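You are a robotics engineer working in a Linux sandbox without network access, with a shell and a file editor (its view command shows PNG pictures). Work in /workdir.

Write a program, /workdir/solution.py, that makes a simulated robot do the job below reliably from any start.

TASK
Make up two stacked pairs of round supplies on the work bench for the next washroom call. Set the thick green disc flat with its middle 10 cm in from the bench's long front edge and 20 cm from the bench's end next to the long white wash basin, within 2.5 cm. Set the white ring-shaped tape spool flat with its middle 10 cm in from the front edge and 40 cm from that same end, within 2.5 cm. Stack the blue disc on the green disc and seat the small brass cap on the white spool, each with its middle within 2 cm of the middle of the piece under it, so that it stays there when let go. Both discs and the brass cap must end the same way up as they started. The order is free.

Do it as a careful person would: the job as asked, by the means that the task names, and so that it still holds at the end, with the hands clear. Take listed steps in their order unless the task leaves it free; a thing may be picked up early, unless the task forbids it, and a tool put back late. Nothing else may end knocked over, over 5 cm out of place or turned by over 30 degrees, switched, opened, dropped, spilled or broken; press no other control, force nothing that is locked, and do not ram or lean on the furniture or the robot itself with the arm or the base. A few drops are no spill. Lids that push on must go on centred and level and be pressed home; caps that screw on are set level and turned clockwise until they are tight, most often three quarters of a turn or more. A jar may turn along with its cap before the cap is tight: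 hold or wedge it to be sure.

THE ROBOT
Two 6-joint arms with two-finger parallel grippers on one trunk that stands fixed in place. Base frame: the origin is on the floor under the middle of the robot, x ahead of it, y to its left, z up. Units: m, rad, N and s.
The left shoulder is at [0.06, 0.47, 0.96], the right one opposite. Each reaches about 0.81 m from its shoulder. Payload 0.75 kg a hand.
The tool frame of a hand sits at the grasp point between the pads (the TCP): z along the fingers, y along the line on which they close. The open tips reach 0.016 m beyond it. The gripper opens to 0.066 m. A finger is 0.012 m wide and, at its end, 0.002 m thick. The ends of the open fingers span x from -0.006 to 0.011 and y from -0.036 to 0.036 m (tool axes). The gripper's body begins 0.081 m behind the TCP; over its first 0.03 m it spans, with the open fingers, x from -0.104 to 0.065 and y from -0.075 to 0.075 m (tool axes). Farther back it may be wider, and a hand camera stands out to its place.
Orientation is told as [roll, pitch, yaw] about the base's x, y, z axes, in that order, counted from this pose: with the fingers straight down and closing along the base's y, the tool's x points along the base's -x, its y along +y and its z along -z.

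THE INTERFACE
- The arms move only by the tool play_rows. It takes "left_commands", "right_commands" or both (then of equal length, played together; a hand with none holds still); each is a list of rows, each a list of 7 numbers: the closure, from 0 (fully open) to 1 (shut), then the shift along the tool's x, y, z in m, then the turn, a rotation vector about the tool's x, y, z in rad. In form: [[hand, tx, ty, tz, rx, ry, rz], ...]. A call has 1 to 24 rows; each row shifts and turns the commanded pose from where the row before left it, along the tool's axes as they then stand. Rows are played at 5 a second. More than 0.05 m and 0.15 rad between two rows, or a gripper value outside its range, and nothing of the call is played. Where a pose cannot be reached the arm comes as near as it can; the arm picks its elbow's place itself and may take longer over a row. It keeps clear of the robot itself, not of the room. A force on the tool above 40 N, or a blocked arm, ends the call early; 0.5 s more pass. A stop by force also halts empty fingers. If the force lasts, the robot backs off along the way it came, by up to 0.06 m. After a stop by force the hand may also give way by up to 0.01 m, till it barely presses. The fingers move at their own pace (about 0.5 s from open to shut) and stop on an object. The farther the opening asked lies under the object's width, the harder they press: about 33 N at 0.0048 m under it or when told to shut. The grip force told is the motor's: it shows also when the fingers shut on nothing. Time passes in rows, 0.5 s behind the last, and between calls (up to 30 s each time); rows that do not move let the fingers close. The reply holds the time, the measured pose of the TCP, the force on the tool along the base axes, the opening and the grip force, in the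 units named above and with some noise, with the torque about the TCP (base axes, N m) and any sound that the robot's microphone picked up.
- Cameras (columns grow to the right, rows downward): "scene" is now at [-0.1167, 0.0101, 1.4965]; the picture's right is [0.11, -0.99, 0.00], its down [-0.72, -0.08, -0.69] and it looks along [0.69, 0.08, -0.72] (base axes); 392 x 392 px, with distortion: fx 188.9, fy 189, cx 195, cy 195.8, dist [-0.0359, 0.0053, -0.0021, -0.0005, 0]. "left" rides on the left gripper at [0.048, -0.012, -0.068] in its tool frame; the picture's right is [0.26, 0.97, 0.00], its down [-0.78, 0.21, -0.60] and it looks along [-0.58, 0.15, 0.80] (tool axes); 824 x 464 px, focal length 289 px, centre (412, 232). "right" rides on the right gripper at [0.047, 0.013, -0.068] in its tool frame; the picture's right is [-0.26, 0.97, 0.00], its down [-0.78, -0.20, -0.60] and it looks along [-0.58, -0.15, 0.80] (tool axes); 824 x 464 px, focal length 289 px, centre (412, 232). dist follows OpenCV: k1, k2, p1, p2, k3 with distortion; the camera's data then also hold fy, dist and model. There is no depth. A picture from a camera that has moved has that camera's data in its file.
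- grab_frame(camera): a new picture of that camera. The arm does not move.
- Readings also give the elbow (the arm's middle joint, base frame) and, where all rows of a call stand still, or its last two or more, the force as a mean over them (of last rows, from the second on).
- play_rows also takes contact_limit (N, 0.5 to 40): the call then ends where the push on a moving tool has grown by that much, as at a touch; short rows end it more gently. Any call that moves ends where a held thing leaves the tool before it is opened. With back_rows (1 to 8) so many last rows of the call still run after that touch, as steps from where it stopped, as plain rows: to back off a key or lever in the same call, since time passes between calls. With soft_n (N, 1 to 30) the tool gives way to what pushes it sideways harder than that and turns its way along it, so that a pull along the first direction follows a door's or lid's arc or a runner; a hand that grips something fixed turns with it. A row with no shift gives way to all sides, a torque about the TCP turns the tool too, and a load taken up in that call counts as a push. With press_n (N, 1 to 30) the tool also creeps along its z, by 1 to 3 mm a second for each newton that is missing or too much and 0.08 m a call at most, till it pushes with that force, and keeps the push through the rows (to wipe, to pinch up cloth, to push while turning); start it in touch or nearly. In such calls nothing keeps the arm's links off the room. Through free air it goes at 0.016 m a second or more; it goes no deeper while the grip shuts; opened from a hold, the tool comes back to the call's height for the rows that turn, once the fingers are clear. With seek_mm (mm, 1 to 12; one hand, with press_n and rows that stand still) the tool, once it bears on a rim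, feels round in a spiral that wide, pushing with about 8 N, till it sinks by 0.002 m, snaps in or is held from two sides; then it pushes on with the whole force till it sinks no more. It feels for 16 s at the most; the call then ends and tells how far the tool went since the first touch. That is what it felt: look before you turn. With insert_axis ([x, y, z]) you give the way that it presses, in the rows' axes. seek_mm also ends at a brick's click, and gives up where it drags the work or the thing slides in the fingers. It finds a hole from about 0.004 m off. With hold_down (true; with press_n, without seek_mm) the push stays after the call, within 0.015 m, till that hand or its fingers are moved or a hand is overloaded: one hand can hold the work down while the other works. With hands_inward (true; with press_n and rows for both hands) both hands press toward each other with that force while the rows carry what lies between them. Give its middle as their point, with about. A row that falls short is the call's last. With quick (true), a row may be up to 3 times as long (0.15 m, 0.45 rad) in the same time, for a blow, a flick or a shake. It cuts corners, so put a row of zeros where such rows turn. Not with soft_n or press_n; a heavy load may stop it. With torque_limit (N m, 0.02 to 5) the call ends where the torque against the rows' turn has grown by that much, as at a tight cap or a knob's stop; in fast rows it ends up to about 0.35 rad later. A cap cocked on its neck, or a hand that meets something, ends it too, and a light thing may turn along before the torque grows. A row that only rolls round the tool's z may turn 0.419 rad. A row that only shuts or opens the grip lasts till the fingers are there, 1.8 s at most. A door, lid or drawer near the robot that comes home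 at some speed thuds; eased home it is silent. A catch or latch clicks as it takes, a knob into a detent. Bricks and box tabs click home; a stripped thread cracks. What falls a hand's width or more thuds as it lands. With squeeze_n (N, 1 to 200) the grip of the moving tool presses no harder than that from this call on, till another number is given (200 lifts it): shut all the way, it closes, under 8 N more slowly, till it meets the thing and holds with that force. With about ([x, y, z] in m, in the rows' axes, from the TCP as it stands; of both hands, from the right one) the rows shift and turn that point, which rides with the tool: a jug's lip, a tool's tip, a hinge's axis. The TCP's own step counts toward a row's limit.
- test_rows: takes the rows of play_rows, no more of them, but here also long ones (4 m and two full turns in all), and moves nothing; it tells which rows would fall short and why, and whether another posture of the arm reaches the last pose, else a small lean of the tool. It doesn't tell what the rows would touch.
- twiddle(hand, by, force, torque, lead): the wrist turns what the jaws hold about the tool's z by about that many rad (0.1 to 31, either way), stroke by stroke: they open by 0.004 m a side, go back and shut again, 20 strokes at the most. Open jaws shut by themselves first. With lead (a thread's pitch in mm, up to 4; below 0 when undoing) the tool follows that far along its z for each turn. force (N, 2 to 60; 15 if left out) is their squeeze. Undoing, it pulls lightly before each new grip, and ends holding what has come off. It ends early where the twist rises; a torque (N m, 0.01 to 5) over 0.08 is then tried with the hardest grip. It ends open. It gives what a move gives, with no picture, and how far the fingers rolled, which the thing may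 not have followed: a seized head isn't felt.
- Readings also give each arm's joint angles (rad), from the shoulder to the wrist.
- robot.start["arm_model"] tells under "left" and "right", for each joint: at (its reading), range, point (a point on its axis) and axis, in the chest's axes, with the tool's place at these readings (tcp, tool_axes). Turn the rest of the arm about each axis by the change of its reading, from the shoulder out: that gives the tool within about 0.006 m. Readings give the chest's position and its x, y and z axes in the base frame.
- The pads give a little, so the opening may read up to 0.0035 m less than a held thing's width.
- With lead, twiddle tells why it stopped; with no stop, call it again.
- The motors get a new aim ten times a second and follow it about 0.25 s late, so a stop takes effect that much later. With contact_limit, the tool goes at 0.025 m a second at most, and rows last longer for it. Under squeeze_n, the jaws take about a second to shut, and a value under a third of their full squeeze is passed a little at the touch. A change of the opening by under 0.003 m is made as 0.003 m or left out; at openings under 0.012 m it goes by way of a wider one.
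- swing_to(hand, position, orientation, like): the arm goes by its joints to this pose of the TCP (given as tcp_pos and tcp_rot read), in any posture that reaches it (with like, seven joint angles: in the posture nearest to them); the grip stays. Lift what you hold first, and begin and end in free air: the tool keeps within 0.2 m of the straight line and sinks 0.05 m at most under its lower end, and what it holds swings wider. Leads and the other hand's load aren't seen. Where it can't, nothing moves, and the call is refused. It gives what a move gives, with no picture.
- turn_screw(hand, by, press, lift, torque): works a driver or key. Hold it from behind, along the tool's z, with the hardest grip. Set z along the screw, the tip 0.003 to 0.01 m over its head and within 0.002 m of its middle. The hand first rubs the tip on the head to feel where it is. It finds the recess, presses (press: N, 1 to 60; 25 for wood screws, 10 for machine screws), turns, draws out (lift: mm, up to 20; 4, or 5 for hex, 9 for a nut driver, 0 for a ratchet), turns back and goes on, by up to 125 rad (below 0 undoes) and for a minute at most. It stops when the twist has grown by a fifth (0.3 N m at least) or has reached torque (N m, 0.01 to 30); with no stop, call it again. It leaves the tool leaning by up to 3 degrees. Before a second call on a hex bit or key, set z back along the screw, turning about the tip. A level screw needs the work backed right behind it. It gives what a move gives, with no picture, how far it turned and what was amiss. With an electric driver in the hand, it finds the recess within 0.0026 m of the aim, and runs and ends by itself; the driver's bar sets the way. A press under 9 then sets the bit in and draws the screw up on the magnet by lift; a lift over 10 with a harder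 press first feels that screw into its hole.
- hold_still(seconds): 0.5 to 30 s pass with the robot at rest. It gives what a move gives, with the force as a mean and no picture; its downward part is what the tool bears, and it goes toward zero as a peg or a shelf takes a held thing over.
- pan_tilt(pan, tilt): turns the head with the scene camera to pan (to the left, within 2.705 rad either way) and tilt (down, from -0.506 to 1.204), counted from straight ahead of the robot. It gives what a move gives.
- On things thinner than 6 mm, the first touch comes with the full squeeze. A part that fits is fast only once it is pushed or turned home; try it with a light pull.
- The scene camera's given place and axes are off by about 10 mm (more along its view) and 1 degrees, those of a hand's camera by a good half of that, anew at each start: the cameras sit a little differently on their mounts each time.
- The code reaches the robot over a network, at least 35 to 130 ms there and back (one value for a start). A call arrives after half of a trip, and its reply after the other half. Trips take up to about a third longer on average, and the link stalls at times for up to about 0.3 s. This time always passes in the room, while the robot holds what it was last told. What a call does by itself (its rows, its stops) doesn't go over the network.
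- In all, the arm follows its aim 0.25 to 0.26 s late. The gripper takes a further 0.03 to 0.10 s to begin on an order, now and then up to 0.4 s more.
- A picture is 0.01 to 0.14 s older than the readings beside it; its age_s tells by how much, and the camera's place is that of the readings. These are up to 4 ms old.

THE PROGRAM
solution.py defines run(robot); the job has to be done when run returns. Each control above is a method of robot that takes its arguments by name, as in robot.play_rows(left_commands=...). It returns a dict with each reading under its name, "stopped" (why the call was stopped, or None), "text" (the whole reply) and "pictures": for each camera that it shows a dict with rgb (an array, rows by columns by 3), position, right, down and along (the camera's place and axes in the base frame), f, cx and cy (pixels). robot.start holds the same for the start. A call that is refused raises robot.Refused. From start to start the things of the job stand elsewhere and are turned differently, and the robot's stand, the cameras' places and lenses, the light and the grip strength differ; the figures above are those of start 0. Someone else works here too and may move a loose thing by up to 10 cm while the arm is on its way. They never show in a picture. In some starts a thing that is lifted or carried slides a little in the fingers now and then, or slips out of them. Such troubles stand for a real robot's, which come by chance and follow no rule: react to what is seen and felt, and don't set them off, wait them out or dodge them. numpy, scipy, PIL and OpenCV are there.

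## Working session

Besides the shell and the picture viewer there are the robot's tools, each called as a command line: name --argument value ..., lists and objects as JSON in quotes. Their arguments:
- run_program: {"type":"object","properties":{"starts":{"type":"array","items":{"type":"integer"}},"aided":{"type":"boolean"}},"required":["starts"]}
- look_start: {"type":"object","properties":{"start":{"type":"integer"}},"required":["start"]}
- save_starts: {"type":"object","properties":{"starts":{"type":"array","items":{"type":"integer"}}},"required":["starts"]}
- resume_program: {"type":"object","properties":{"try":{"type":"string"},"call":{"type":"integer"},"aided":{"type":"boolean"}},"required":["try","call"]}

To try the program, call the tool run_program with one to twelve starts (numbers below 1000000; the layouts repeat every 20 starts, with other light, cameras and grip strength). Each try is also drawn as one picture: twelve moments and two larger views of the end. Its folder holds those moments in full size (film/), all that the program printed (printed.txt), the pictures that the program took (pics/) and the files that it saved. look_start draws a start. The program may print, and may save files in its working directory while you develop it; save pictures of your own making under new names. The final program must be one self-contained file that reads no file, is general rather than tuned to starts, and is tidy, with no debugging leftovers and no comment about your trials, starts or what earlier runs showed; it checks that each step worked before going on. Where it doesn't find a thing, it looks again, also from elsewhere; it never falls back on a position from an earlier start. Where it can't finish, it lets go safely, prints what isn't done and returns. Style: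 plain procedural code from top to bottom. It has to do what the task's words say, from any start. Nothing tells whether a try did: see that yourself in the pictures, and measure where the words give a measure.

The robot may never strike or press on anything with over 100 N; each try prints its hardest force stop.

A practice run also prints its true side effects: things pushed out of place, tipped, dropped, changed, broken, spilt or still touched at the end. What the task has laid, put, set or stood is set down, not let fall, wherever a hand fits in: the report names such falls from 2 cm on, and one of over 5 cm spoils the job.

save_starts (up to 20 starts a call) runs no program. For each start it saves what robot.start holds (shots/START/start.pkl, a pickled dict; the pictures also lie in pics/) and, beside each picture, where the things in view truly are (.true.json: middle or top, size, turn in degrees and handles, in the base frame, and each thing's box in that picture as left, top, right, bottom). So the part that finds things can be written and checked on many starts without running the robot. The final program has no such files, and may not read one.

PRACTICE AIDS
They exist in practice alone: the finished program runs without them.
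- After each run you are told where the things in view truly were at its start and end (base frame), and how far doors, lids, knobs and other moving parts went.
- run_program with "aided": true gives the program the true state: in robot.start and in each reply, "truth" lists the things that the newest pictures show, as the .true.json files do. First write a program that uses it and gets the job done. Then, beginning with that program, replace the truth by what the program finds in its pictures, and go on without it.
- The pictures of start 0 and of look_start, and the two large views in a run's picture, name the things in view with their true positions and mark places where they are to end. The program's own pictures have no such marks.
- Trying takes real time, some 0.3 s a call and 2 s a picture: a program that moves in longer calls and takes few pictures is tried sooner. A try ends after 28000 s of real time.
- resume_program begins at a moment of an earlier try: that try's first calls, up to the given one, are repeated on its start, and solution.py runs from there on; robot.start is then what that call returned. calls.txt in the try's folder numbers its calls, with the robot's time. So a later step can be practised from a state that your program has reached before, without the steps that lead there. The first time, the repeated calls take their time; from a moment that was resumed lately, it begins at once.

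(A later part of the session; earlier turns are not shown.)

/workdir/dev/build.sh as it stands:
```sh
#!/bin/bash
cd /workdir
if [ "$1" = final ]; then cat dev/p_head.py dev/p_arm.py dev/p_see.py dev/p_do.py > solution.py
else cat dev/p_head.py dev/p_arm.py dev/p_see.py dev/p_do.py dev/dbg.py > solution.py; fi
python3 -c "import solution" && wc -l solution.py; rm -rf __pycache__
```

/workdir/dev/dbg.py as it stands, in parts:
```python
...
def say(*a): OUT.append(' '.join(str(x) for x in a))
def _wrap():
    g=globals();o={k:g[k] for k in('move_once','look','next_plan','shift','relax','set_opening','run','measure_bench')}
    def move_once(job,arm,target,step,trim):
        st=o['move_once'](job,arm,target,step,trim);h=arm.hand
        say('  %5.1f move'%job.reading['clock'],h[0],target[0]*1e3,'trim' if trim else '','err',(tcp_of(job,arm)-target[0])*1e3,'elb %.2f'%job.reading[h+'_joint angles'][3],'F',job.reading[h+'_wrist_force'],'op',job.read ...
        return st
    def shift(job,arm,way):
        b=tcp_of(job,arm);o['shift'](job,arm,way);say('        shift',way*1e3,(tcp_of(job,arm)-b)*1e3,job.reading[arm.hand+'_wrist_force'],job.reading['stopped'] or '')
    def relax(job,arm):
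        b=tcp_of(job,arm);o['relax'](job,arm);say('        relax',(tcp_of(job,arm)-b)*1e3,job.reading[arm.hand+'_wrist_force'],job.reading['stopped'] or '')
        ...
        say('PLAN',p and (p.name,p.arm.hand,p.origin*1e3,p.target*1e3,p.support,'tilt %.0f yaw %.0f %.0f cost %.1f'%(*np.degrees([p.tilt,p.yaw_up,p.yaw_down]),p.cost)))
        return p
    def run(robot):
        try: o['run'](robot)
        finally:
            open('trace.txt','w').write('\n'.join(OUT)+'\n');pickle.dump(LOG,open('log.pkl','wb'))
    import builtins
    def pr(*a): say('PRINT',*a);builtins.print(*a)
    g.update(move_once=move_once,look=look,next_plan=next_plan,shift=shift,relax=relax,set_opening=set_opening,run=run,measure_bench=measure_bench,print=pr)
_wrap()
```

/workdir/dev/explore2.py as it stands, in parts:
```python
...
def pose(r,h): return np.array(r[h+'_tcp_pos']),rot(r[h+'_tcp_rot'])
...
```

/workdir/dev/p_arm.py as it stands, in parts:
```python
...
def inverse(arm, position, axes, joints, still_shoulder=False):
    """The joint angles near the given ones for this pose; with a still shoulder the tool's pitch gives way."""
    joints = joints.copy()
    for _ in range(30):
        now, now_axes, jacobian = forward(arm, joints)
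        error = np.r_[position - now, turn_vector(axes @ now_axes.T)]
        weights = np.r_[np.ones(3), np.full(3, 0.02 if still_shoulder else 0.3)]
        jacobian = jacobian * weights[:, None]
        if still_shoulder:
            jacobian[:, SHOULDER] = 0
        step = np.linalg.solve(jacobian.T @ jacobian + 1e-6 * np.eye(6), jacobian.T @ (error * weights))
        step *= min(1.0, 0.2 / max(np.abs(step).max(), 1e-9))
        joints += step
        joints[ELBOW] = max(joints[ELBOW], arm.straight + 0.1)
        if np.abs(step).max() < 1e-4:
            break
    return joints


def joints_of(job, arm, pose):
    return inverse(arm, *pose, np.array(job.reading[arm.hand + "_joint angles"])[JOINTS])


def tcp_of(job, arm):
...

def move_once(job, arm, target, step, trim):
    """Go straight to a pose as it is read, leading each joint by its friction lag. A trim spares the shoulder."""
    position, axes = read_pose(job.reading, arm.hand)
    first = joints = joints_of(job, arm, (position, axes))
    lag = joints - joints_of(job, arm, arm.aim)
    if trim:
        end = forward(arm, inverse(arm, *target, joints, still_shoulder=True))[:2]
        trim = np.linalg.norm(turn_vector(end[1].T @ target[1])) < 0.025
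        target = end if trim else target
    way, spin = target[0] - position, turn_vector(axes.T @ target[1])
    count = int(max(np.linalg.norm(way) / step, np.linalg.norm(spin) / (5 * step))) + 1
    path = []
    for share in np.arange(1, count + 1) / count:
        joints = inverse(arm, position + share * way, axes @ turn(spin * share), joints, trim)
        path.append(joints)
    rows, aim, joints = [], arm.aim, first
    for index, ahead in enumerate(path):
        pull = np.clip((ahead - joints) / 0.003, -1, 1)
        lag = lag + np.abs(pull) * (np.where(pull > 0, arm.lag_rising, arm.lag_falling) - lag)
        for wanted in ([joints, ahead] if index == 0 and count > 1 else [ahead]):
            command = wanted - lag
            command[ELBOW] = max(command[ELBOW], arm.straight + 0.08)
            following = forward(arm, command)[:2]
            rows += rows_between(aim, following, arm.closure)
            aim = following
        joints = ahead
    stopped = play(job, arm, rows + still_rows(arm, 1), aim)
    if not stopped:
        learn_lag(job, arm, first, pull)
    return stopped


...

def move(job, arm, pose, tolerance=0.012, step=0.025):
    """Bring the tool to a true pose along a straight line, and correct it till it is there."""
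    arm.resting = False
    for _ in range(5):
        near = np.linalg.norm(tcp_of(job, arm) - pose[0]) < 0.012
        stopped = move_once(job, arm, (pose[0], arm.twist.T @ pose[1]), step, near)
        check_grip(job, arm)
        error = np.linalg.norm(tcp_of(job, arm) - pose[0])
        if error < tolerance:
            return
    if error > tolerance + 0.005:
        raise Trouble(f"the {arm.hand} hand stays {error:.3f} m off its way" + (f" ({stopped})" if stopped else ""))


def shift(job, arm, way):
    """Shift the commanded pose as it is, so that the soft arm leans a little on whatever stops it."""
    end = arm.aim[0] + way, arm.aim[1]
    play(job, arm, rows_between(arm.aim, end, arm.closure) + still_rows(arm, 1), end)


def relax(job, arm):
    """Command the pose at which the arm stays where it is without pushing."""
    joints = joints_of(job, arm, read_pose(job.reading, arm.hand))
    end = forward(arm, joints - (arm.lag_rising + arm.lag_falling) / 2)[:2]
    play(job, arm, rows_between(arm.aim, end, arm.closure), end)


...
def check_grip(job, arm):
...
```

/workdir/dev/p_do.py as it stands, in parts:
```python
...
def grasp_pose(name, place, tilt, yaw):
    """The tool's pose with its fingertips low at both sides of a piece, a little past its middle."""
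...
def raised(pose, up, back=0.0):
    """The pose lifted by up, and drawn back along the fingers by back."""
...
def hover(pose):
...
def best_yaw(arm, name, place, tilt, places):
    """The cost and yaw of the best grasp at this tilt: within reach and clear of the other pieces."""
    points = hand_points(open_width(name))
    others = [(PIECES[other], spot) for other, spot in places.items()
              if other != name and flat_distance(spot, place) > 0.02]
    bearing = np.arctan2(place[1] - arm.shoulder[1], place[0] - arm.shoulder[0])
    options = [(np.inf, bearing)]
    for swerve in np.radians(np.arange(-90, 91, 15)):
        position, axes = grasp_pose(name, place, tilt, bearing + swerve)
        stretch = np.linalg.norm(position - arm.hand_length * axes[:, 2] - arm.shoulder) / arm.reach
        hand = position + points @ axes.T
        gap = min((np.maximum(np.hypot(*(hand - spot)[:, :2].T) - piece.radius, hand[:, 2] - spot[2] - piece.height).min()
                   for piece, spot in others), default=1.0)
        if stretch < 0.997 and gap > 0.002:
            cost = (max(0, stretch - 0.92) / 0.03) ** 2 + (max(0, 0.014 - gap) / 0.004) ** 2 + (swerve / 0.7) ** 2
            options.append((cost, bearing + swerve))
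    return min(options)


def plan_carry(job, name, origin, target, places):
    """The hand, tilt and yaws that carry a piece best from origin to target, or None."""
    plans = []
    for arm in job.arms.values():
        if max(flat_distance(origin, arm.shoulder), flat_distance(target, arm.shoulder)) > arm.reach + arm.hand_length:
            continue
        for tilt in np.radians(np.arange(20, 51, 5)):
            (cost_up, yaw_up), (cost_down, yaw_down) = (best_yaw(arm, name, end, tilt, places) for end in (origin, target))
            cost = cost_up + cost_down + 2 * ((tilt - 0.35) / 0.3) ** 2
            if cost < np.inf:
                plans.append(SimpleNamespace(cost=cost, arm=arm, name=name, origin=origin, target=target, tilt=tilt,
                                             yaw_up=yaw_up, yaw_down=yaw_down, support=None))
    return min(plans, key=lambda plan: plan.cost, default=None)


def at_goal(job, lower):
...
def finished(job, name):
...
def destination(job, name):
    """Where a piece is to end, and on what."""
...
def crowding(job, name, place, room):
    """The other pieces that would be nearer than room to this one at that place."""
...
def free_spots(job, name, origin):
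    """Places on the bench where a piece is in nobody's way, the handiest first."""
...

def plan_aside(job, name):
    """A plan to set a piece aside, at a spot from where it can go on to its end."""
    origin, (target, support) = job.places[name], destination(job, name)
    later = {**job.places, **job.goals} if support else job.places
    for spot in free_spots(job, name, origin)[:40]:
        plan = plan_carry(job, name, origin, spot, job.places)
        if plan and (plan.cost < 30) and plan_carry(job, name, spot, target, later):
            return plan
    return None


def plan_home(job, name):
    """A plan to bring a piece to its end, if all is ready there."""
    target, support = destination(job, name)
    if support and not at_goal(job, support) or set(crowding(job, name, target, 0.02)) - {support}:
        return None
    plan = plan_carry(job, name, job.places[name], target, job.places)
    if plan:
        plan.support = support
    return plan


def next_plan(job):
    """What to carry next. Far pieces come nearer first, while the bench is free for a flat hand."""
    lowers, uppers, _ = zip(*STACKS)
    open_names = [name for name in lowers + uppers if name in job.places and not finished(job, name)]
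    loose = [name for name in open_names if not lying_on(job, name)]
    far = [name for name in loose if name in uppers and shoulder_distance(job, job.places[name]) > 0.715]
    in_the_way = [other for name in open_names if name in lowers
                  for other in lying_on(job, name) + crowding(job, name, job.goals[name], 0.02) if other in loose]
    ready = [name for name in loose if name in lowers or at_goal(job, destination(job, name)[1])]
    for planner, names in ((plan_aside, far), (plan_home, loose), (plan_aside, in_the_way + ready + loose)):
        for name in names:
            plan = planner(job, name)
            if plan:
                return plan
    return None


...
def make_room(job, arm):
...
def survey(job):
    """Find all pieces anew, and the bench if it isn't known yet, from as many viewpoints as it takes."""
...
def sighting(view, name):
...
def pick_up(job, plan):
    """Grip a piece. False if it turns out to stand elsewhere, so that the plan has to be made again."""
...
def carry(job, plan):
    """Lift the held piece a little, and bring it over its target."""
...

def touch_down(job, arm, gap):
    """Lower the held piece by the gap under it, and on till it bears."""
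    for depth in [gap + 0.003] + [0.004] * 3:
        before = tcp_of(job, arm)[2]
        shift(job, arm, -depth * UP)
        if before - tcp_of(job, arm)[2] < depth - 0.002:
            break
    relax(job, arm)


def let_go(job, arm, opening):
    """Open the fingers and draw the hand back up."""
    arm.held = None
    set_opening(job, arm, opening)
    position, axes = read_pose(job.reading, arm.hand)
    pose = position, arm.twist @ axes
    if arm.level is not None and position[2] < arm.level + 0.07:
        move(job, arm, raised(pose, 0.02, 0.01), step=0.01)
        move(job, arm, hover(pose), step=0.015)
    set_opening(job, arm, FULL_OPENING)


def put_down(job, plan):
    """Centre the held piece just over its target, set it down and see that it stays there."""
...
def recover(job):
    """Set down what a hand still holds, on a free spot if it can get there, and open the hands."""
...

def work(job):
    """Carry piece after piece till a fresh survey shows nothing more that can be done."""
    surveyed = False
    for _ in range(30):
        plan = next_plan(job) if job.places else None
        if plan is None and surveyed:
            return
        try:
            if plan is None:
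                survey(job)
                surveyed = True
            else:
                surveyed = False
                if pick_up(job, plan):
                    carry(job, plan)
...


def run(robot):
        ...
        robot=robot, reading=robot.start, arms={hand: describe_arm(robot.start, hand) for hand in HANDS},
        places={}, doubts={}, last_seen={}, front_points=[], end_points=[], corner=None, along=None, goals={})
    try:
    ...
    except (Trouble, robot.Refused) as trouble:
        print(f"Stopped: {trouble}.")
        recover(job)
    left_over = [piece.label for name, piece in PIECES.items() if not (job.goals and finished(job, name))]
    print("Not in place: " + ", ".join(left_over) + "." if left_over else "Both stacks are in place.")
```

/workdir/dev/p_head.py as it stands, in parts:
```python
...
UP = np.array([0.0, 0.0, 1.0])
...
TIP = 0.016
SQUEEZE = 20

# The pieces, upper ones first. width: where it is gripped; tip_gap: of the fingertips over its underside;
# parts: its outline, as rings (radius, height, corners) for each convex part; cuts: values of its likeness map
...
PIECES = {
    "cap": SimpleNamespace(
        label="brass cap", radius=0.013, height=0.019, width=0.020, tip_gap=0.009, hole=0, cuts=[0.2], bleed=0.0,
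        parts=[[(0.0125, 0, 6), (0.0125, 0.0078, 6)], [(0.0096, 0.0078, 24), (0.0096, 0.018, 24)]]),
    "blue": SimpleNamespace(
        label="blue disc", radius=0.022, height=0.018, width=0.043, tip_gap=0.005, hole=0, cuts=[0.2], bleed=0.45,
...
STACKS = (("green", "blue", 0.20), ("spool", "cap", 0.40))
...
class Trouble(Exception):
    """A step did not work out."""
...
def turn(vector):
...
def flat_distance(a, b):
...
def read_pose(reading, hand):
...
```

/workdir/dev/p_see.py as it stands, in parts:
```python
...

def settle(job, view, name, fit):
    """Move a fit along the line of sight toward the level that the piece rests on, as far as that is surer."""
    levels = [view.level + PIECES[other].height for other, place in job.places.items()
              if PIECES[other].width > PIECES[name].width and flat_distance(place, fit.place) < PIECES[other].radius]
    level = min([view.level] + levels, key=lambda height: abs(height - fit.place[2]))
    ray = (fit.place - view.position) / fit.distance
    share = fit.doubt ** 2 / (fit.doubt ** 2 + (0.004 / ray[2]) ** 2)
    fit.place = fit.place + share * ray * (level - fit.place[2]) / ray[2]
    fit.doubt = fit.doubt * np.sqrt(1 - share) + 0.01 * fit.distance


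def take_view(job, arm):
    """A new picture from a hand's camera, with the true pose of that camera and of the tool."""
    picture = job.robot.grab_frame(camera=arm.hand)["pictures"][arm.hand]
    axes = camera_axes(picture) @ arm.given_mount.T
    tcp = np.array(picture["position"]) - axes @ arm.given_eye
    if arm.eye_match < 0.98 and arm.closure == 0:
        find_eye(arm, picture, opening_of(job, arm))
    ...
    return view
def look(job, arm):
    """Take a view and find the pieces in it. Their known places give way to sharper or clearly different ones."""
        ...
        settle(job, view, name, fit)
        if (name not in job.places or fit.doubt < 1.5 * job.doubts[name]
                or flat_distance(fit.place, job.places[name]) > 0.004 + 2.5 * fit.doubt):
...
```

```bash
cd /workdir; python3 - <<'E'
def sub(f,*pairs):
    s=open(f).read()
    for a,b in pairs:
        assert s.count(a)==1,(a,s.count(a))
        s=s.replace(a,b)
    open(f,'w').write(s)
def between(f,a,b,new):
    s=open(f).read();i=s.index(a);j=s.index(b,i) if b else len(s)
    open(f,'w').write(s[:i]+new+s[j:])
open('dev/ed.py','w').write('''
def sub(f,*pairs):
    s=open(f).read()
    for a,b in pairs:
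        assert s.count(a)==1,(a,s.count(a))
        s=s.replace(a,b)
    open(f,'w').write(s)
def between(f,a,b,new):
    s=open(f).read();i=s.index(a);j=s.index(b,i) if b else len(s)
    open(f,'w').write(s[:i]+new+s[j:])
''')
sub('dev/p_head.py',("SQUEEZE = 20\n","SQUEEZE = 20\nMOST_STRETCH = 0.996\n"))
sub('dev/p_arm.py',("arm.straight + 0.1)","arm.straight + 0.05)"),
 ('''def joints_of(''','''def wrist_of(arm, pose):
    """The wrist's place for this pose of the tool, counted from the shoulder."""
    return pose[0] - arm.hand_length * pose[1][:, 2] - arm.shoulder


def within_reach(arm, pose):
    """The pose, drawn level toward the shoulder as far as the arm needs to get there."""
    wrist = wrist_of(arm, pose)
    share = np.sqrt((MOST_STRETCH * arm.reach) ** 2 - wrist[2] ** 2) / np.hypot(*wrist[:2])
    return pose[0] - max(0.0, 1 - share) * wrist * [1, 1, 0], pose[1]


def joints_of('''),
 ('''    first = joints = joints_of(job, arm, (position, axes))
    lag = joints - joints_of(job, arm, arm.aim)
''','''    joints = first = joints_of(job, arm, (position, axes))
    lag = joints - joints_of(job, arm, arm.aim)
    target = within_reach(arm, target)
'''),
 ("joints = inverse(arm, position + share * way, axes @ turn(spin * share), joints, trim)","joints = inverse(arm, *within_reach(arm, (position + share * way, axes @ turn(spin * share))), joints, trim)"),
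 ("def move_once(job, arm, target, step, trim):","def move_once(job, arm, target, step, trim, in_free_air=True):"),
 ("    if not stopped:\n        learn_lag","    if in_free_air and not stopped:\n        learn_lag"))
between('dev/p_arm.py','def move(job','def relax','''def move(job, arm, pose, tolerance=0.012, step=0.025):
    """Bring the tool to a true pose along a straight line, and correct it till it is there."""
    arm.resting = False
    target = within_reach(arm, (pose[0], arm.twist.T @ pose[1]))
    error = np.linalg.norm(tcp_of(job, arm) - target[0])
    for _ in range(6):
        stopped = move_once(job, arm, target, step, trim=error < 0.012)
        check_grip(job, arm)
        error = np.linalg.norm(tcp_of(job, arm) - target[0])
        if error < tolerance or (error > 0.03 and not stopped):
            break
    if error > tolerance + 0.008:
        raise Trouble(f"the {arm.hand} hand stays {error:.3f} m off its way")


''')
between('dev/p_see.py','def settle','def take_view','''def settle(job, view, name, fit):
    """Move a fit along the line of sight toward the level that the piece rests on, as far as that is surer."""
    ray = (fit.place - view.position) / fit.distance
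    on_bench = rest = fit.place + ray * (view.level - fit.place[2]) / ray[2]
    for other, place in job.places.items():
        on_top = on_bench + ray * PIECES[other].height / ray[2]
        beside = flat_distance(place, on_bench) > PIECES[other].radius + PIECES[name].radius
        higher = fit.place[2] > view.level + PIECES[other].height / 2
        fits_on = PIECES[other].width > PIECES[name].width and flat_distance(place, on_top) < PIECES[other].radius
        if fits_on and (higher or not beside):
            rest = on_top
    share = fit.doubt ** 2 / (fit.doubt ** 2 + (0.004 / ray[2]) ** 2)
    fit.place = fit.place + share * (rest - fit.place)
    fit.doubt = fit.doubt * np.sqrt(1 - share) + 0.01 * fit.distance


''')
sub('dev/p_see.py',("fit.doubt < 1.5 * job.doubts[name]","fit.doubt < job.doubts[name] + 0.002"))
sub('dev/p_do.py',
 ('''        position, axes = grasp_pose(name, place, tilt, bearing + swerve)
        stretch = np.linalg.norm(position - arm.hand_length * axes[:, 2] - arm.shoulder) / arm.reach
        hand = position + points @ axes.T
''','''        pose = grasp_pose(name, place, tilt, bearing + swerve)
        stretch = max(np.linalg.norm(wrist_of(arm, on_the_way)) for on_the_way in (pose, hover(pose))) / arm.reach
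        hand = pose[0] + points @ pose[1].T
'''),("stretch < 0.997","stretch < MOST_STRETCH"))
between('dev/p_do.py','def plan_aside','def next_plan','''def plan_aside(job, name):
    """A plan to set a piece aside, at a spot from where it can go on to its end with ease."""
    origin, (target, support) = job.places[name], destination(job, name)
    later = {**job.places, **job.goals} if support else job.places
    plans = []
    for spot in free_spots(job, name, origin)[:30]:
        plan = plan_carry(job, name, origin, spot, job.places)
        onward = plan and plan_carry(job, name, spot, target, later)
        if onward:
            plans.append((plan.cost + onward.cost + 20 * flat_distance(origin, spot), len(plans), plan))
        if len(plans) == 8:
            break
    return min(plans)[2] if plans else None


def plan_home(job, name, most_cost=8):
    """A plan to bring a piece to its end, if all is ready there."""
    target, support = destination(job, name)
    if (support and not at_goal(job, support)) or set(crowding(job, name, target, 0.02)) - {support}:
        return None
    plan = plan_carry(job, name, job.places[name], target, job.places)
    if plan is None or plan.cost > most_cost + 10 * job.asides[name]:
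        return None
    plan.support, plan.final = support, True
    return plan


''')
sub('dev/p_do.py',("def plan_home(job, name, most_cost=8):","def plan_home(job, name):"),("most_cost + 10","8 + 10"),
 ("yaw_down=yaw_down, support=None))\n    return min(plans","yaw_down=yaw_down, support=None, final=False))\n    return min(plans"))
between('dev/p_do.py','def touch_down','def let_go','''def touch_down(job, arm, gap):
    """Lower the held piece by the gap under it, and on till it bears."""
    for depth in [gap + 0.004] + [0.005] * 3:
        position, axes = read_pose(job.reading, arm.hand)
        move_once(job, arm, (position - depth * UP, axes), 0.005, trim=False, in_free_air=False)
        if position[2] - tcp_of(job, arm)[2] < depth - 0.003:
            break
    relax(job, arm)


''')
between('dev/p_do.py','def work','def run','''def inspect(job):
    """Look at each stack afresh from close by."""
    for lower, upper, _ in STACKS:
        place = job.places.pop(lower) + UP * PIECES[lower].height
        del job.places[upper]
        arm = min(job.arms.values(), key=lambda arm: flat_distance(place, arm.shoulder))
        bearing = np.arctan2(place[1] - arm.shoulder[1], place[0] - arm.shoulder[0])
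        make_room(job, arm)
        move(job, arm, raised(grasp_pose(upper, place, 0.6, bearing), 0.02, 0.08))
        view = look(job, arm)
        sighting(view, lower)
        sighting(view, upper)


def work(job):
    """Carry piece after piece, till a fresh look shows that all is in place or that nothing more can be done."""
    checked = False
    for _ in range(30):
        plan = next_plan(job) if job.places else None
        if plan is None and checked:
            return
        try:
            checked = plan is None
            if plan is None and job.places and all(finished(job, name) for name in PIECES):
                inspect(job)
            elif plan is None:
                survey(job)
                checked = not all(finished(job, name) for name in PIECES)
            elif pick_up(job, plan):
                carry(job, plan)
                put_down(job, plan)
                job.asides[plan.name] += not plan.final
        except Trouble as trouble:
            print(f"Note: {trouble}.")
            recover(job)
            job.places, checked = {}, False


''')
sub('dev/p_do.py',("along=None, goals={})","along=None, goals={},\n        asides=dict.fromkeys(PIECES, 0))"),
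('''        print(f"Stopped: {trouble}.")
        recover(job)
''','''        print(f"Stopped: {trouble}.")
'''))
s=open('dev/dbg.py').read()
s=s.replace("'next_plan','shift',","'next_plan',").replace("shift=shift,","")
i=s.index("    def shift(");j=s.index("    def relax(");s=s[:i]+s[j:]
s=s.replace("""    def move_once(job,arm,target,step,trim):
        st=o['move_once'](job,arm,target,step,trim);h=arm.hand""","""    def move_once(job,arm,target,step,trim,in_free_air=True):
        h=arm.hand;q0=joints_of(job,arm,read_pose(job.reading,h));p0=tcp_of(job,arm)
        st=o['move_once'](job,arm,target,step,trim,in_free_air);q=joints_of(job,arm,read_pose(job.reading,h))
        if q[2]<.75: say('      dq',(q-q0)[[1,2,4]]*1e3,'lag',(q-joints_of(job,arm,arm.aim))[[1,2,4]]*1e3,'rise',arm.lag_rising[[1,2,4]]*1e3,'fall',arm.lag_falling[[1,2,4]]*1e3)""")
s=s.replace("'trim' if trim else ''","'trim' if trim else '' if in_free_air else 'TOUCH %s'%((tcp_of(job,arm)-p0)*1e3)").replace("st or ''","(st or '')[:70]")
open('dev/dbg.py','w').write(s)
E
dev/build.sh
```

```text
1117 solution.py
```

run_program --starts '[8,11]' --aided true

```text
start 8: the program ran to its end; ended at 258 s after 164 calls; force stops 3, the hardest at 40 N; side effects: none; picture: runs/009_start8/film.png
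truly, at the start (base frame, m): rim block middle [0.646, -0.194, 0.871], turned 2.0 degrees; thread tape spool middle [0.583, 0.262, 0.867], turned 116.0 degrees; cistern tablet middle [0.66, -0.005, 0.869], turned 18.0 degrees; brass stop end middle [0.568, 0.144, 0.869], turned 99.0 degrees
truly, at the end (base frame, m): rim block middle [0.601, -0.109, 0.871], turned 13.0 degrees; thread tape spool middle [0.603, 0.093, 0.867], turned 102.0 degrees; cistern tablet middle [0.602, -0.108, 0.891], turned 13.0 degrees; brass stop end middle [0.61, 0.093, 0.884], turned 97.0 degrees
truly, parts that move: floor cleaner trigger turns from 0 (shut) to 20 (open) degrees: -0 at the start, -0 to -0 on the way, -0 at the end; kitchen scale tare button slides from 0 (shut) to 2 (open) mm: -0 at the start, -0 to -0 on the way, -0 at the end; glass cleaner trigger turns from 0 (shut) to 20 (open) degrees: -0 at the start, -0 to -0 on the way, -0 at the end; scrubber on-off key slides from 0 (shut) to 4 (open) mm: -0 at the start, -0 to -0 on the way, -0 at the end
Both stacks are in place.

start 11: the program ran to its end; ended at 296 s after 170 calls; force stops 0; side effects: none; picture: runs/009_start11/film.png
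truly, at the start (base frame, m): rim block middle [0.536, -0.174, 0.871], turned 99.0 degrees; thread tape spool middle [0.577, 0.373, 0.867], turned -62.0 degrees; cistern tablet middle [0.678, 0.056, 0.869], turned -30.0 degrees; brass stop end middle [0.57, 0.28, 0.869], turned -168.0 degrees
truly, at the end (base frame, m): rim block middle [0.605, -0.067, 0.871], turned 108.0 degrees; thread tape spool middle [0.604, 0.144, 0.867], turned -83.0 degrees; cistern tablet middle [0.607, -0.068, 0.891], turned -46.0 degrees; brass stop end middle [0.61, 0.141, 0.884], turned -177.0 degrees
truly, parts that move: kitchen scale tare button slides from 0 (shut) to 2 (open) mm: -0 at the start, -0 to -0 on the way, -0 at the end; floor cleaner trigger turns from 0 (shut) to 20 (open) degrees: -0 at the start, -0 to -0 on the way, -0 at the end; glass cleaner trigger turns from 0 (shut) to 20 (open) degrees: -0 at the start, -0 to -0 on the way, -0 at the end; scrubber on-off key slides from 0 (shut) to 4 (open) mm: -0 at the start, -0 to -0 on the way, -0 at the end
Note: the green disc is not where it was.
Both stacks are in place.
```

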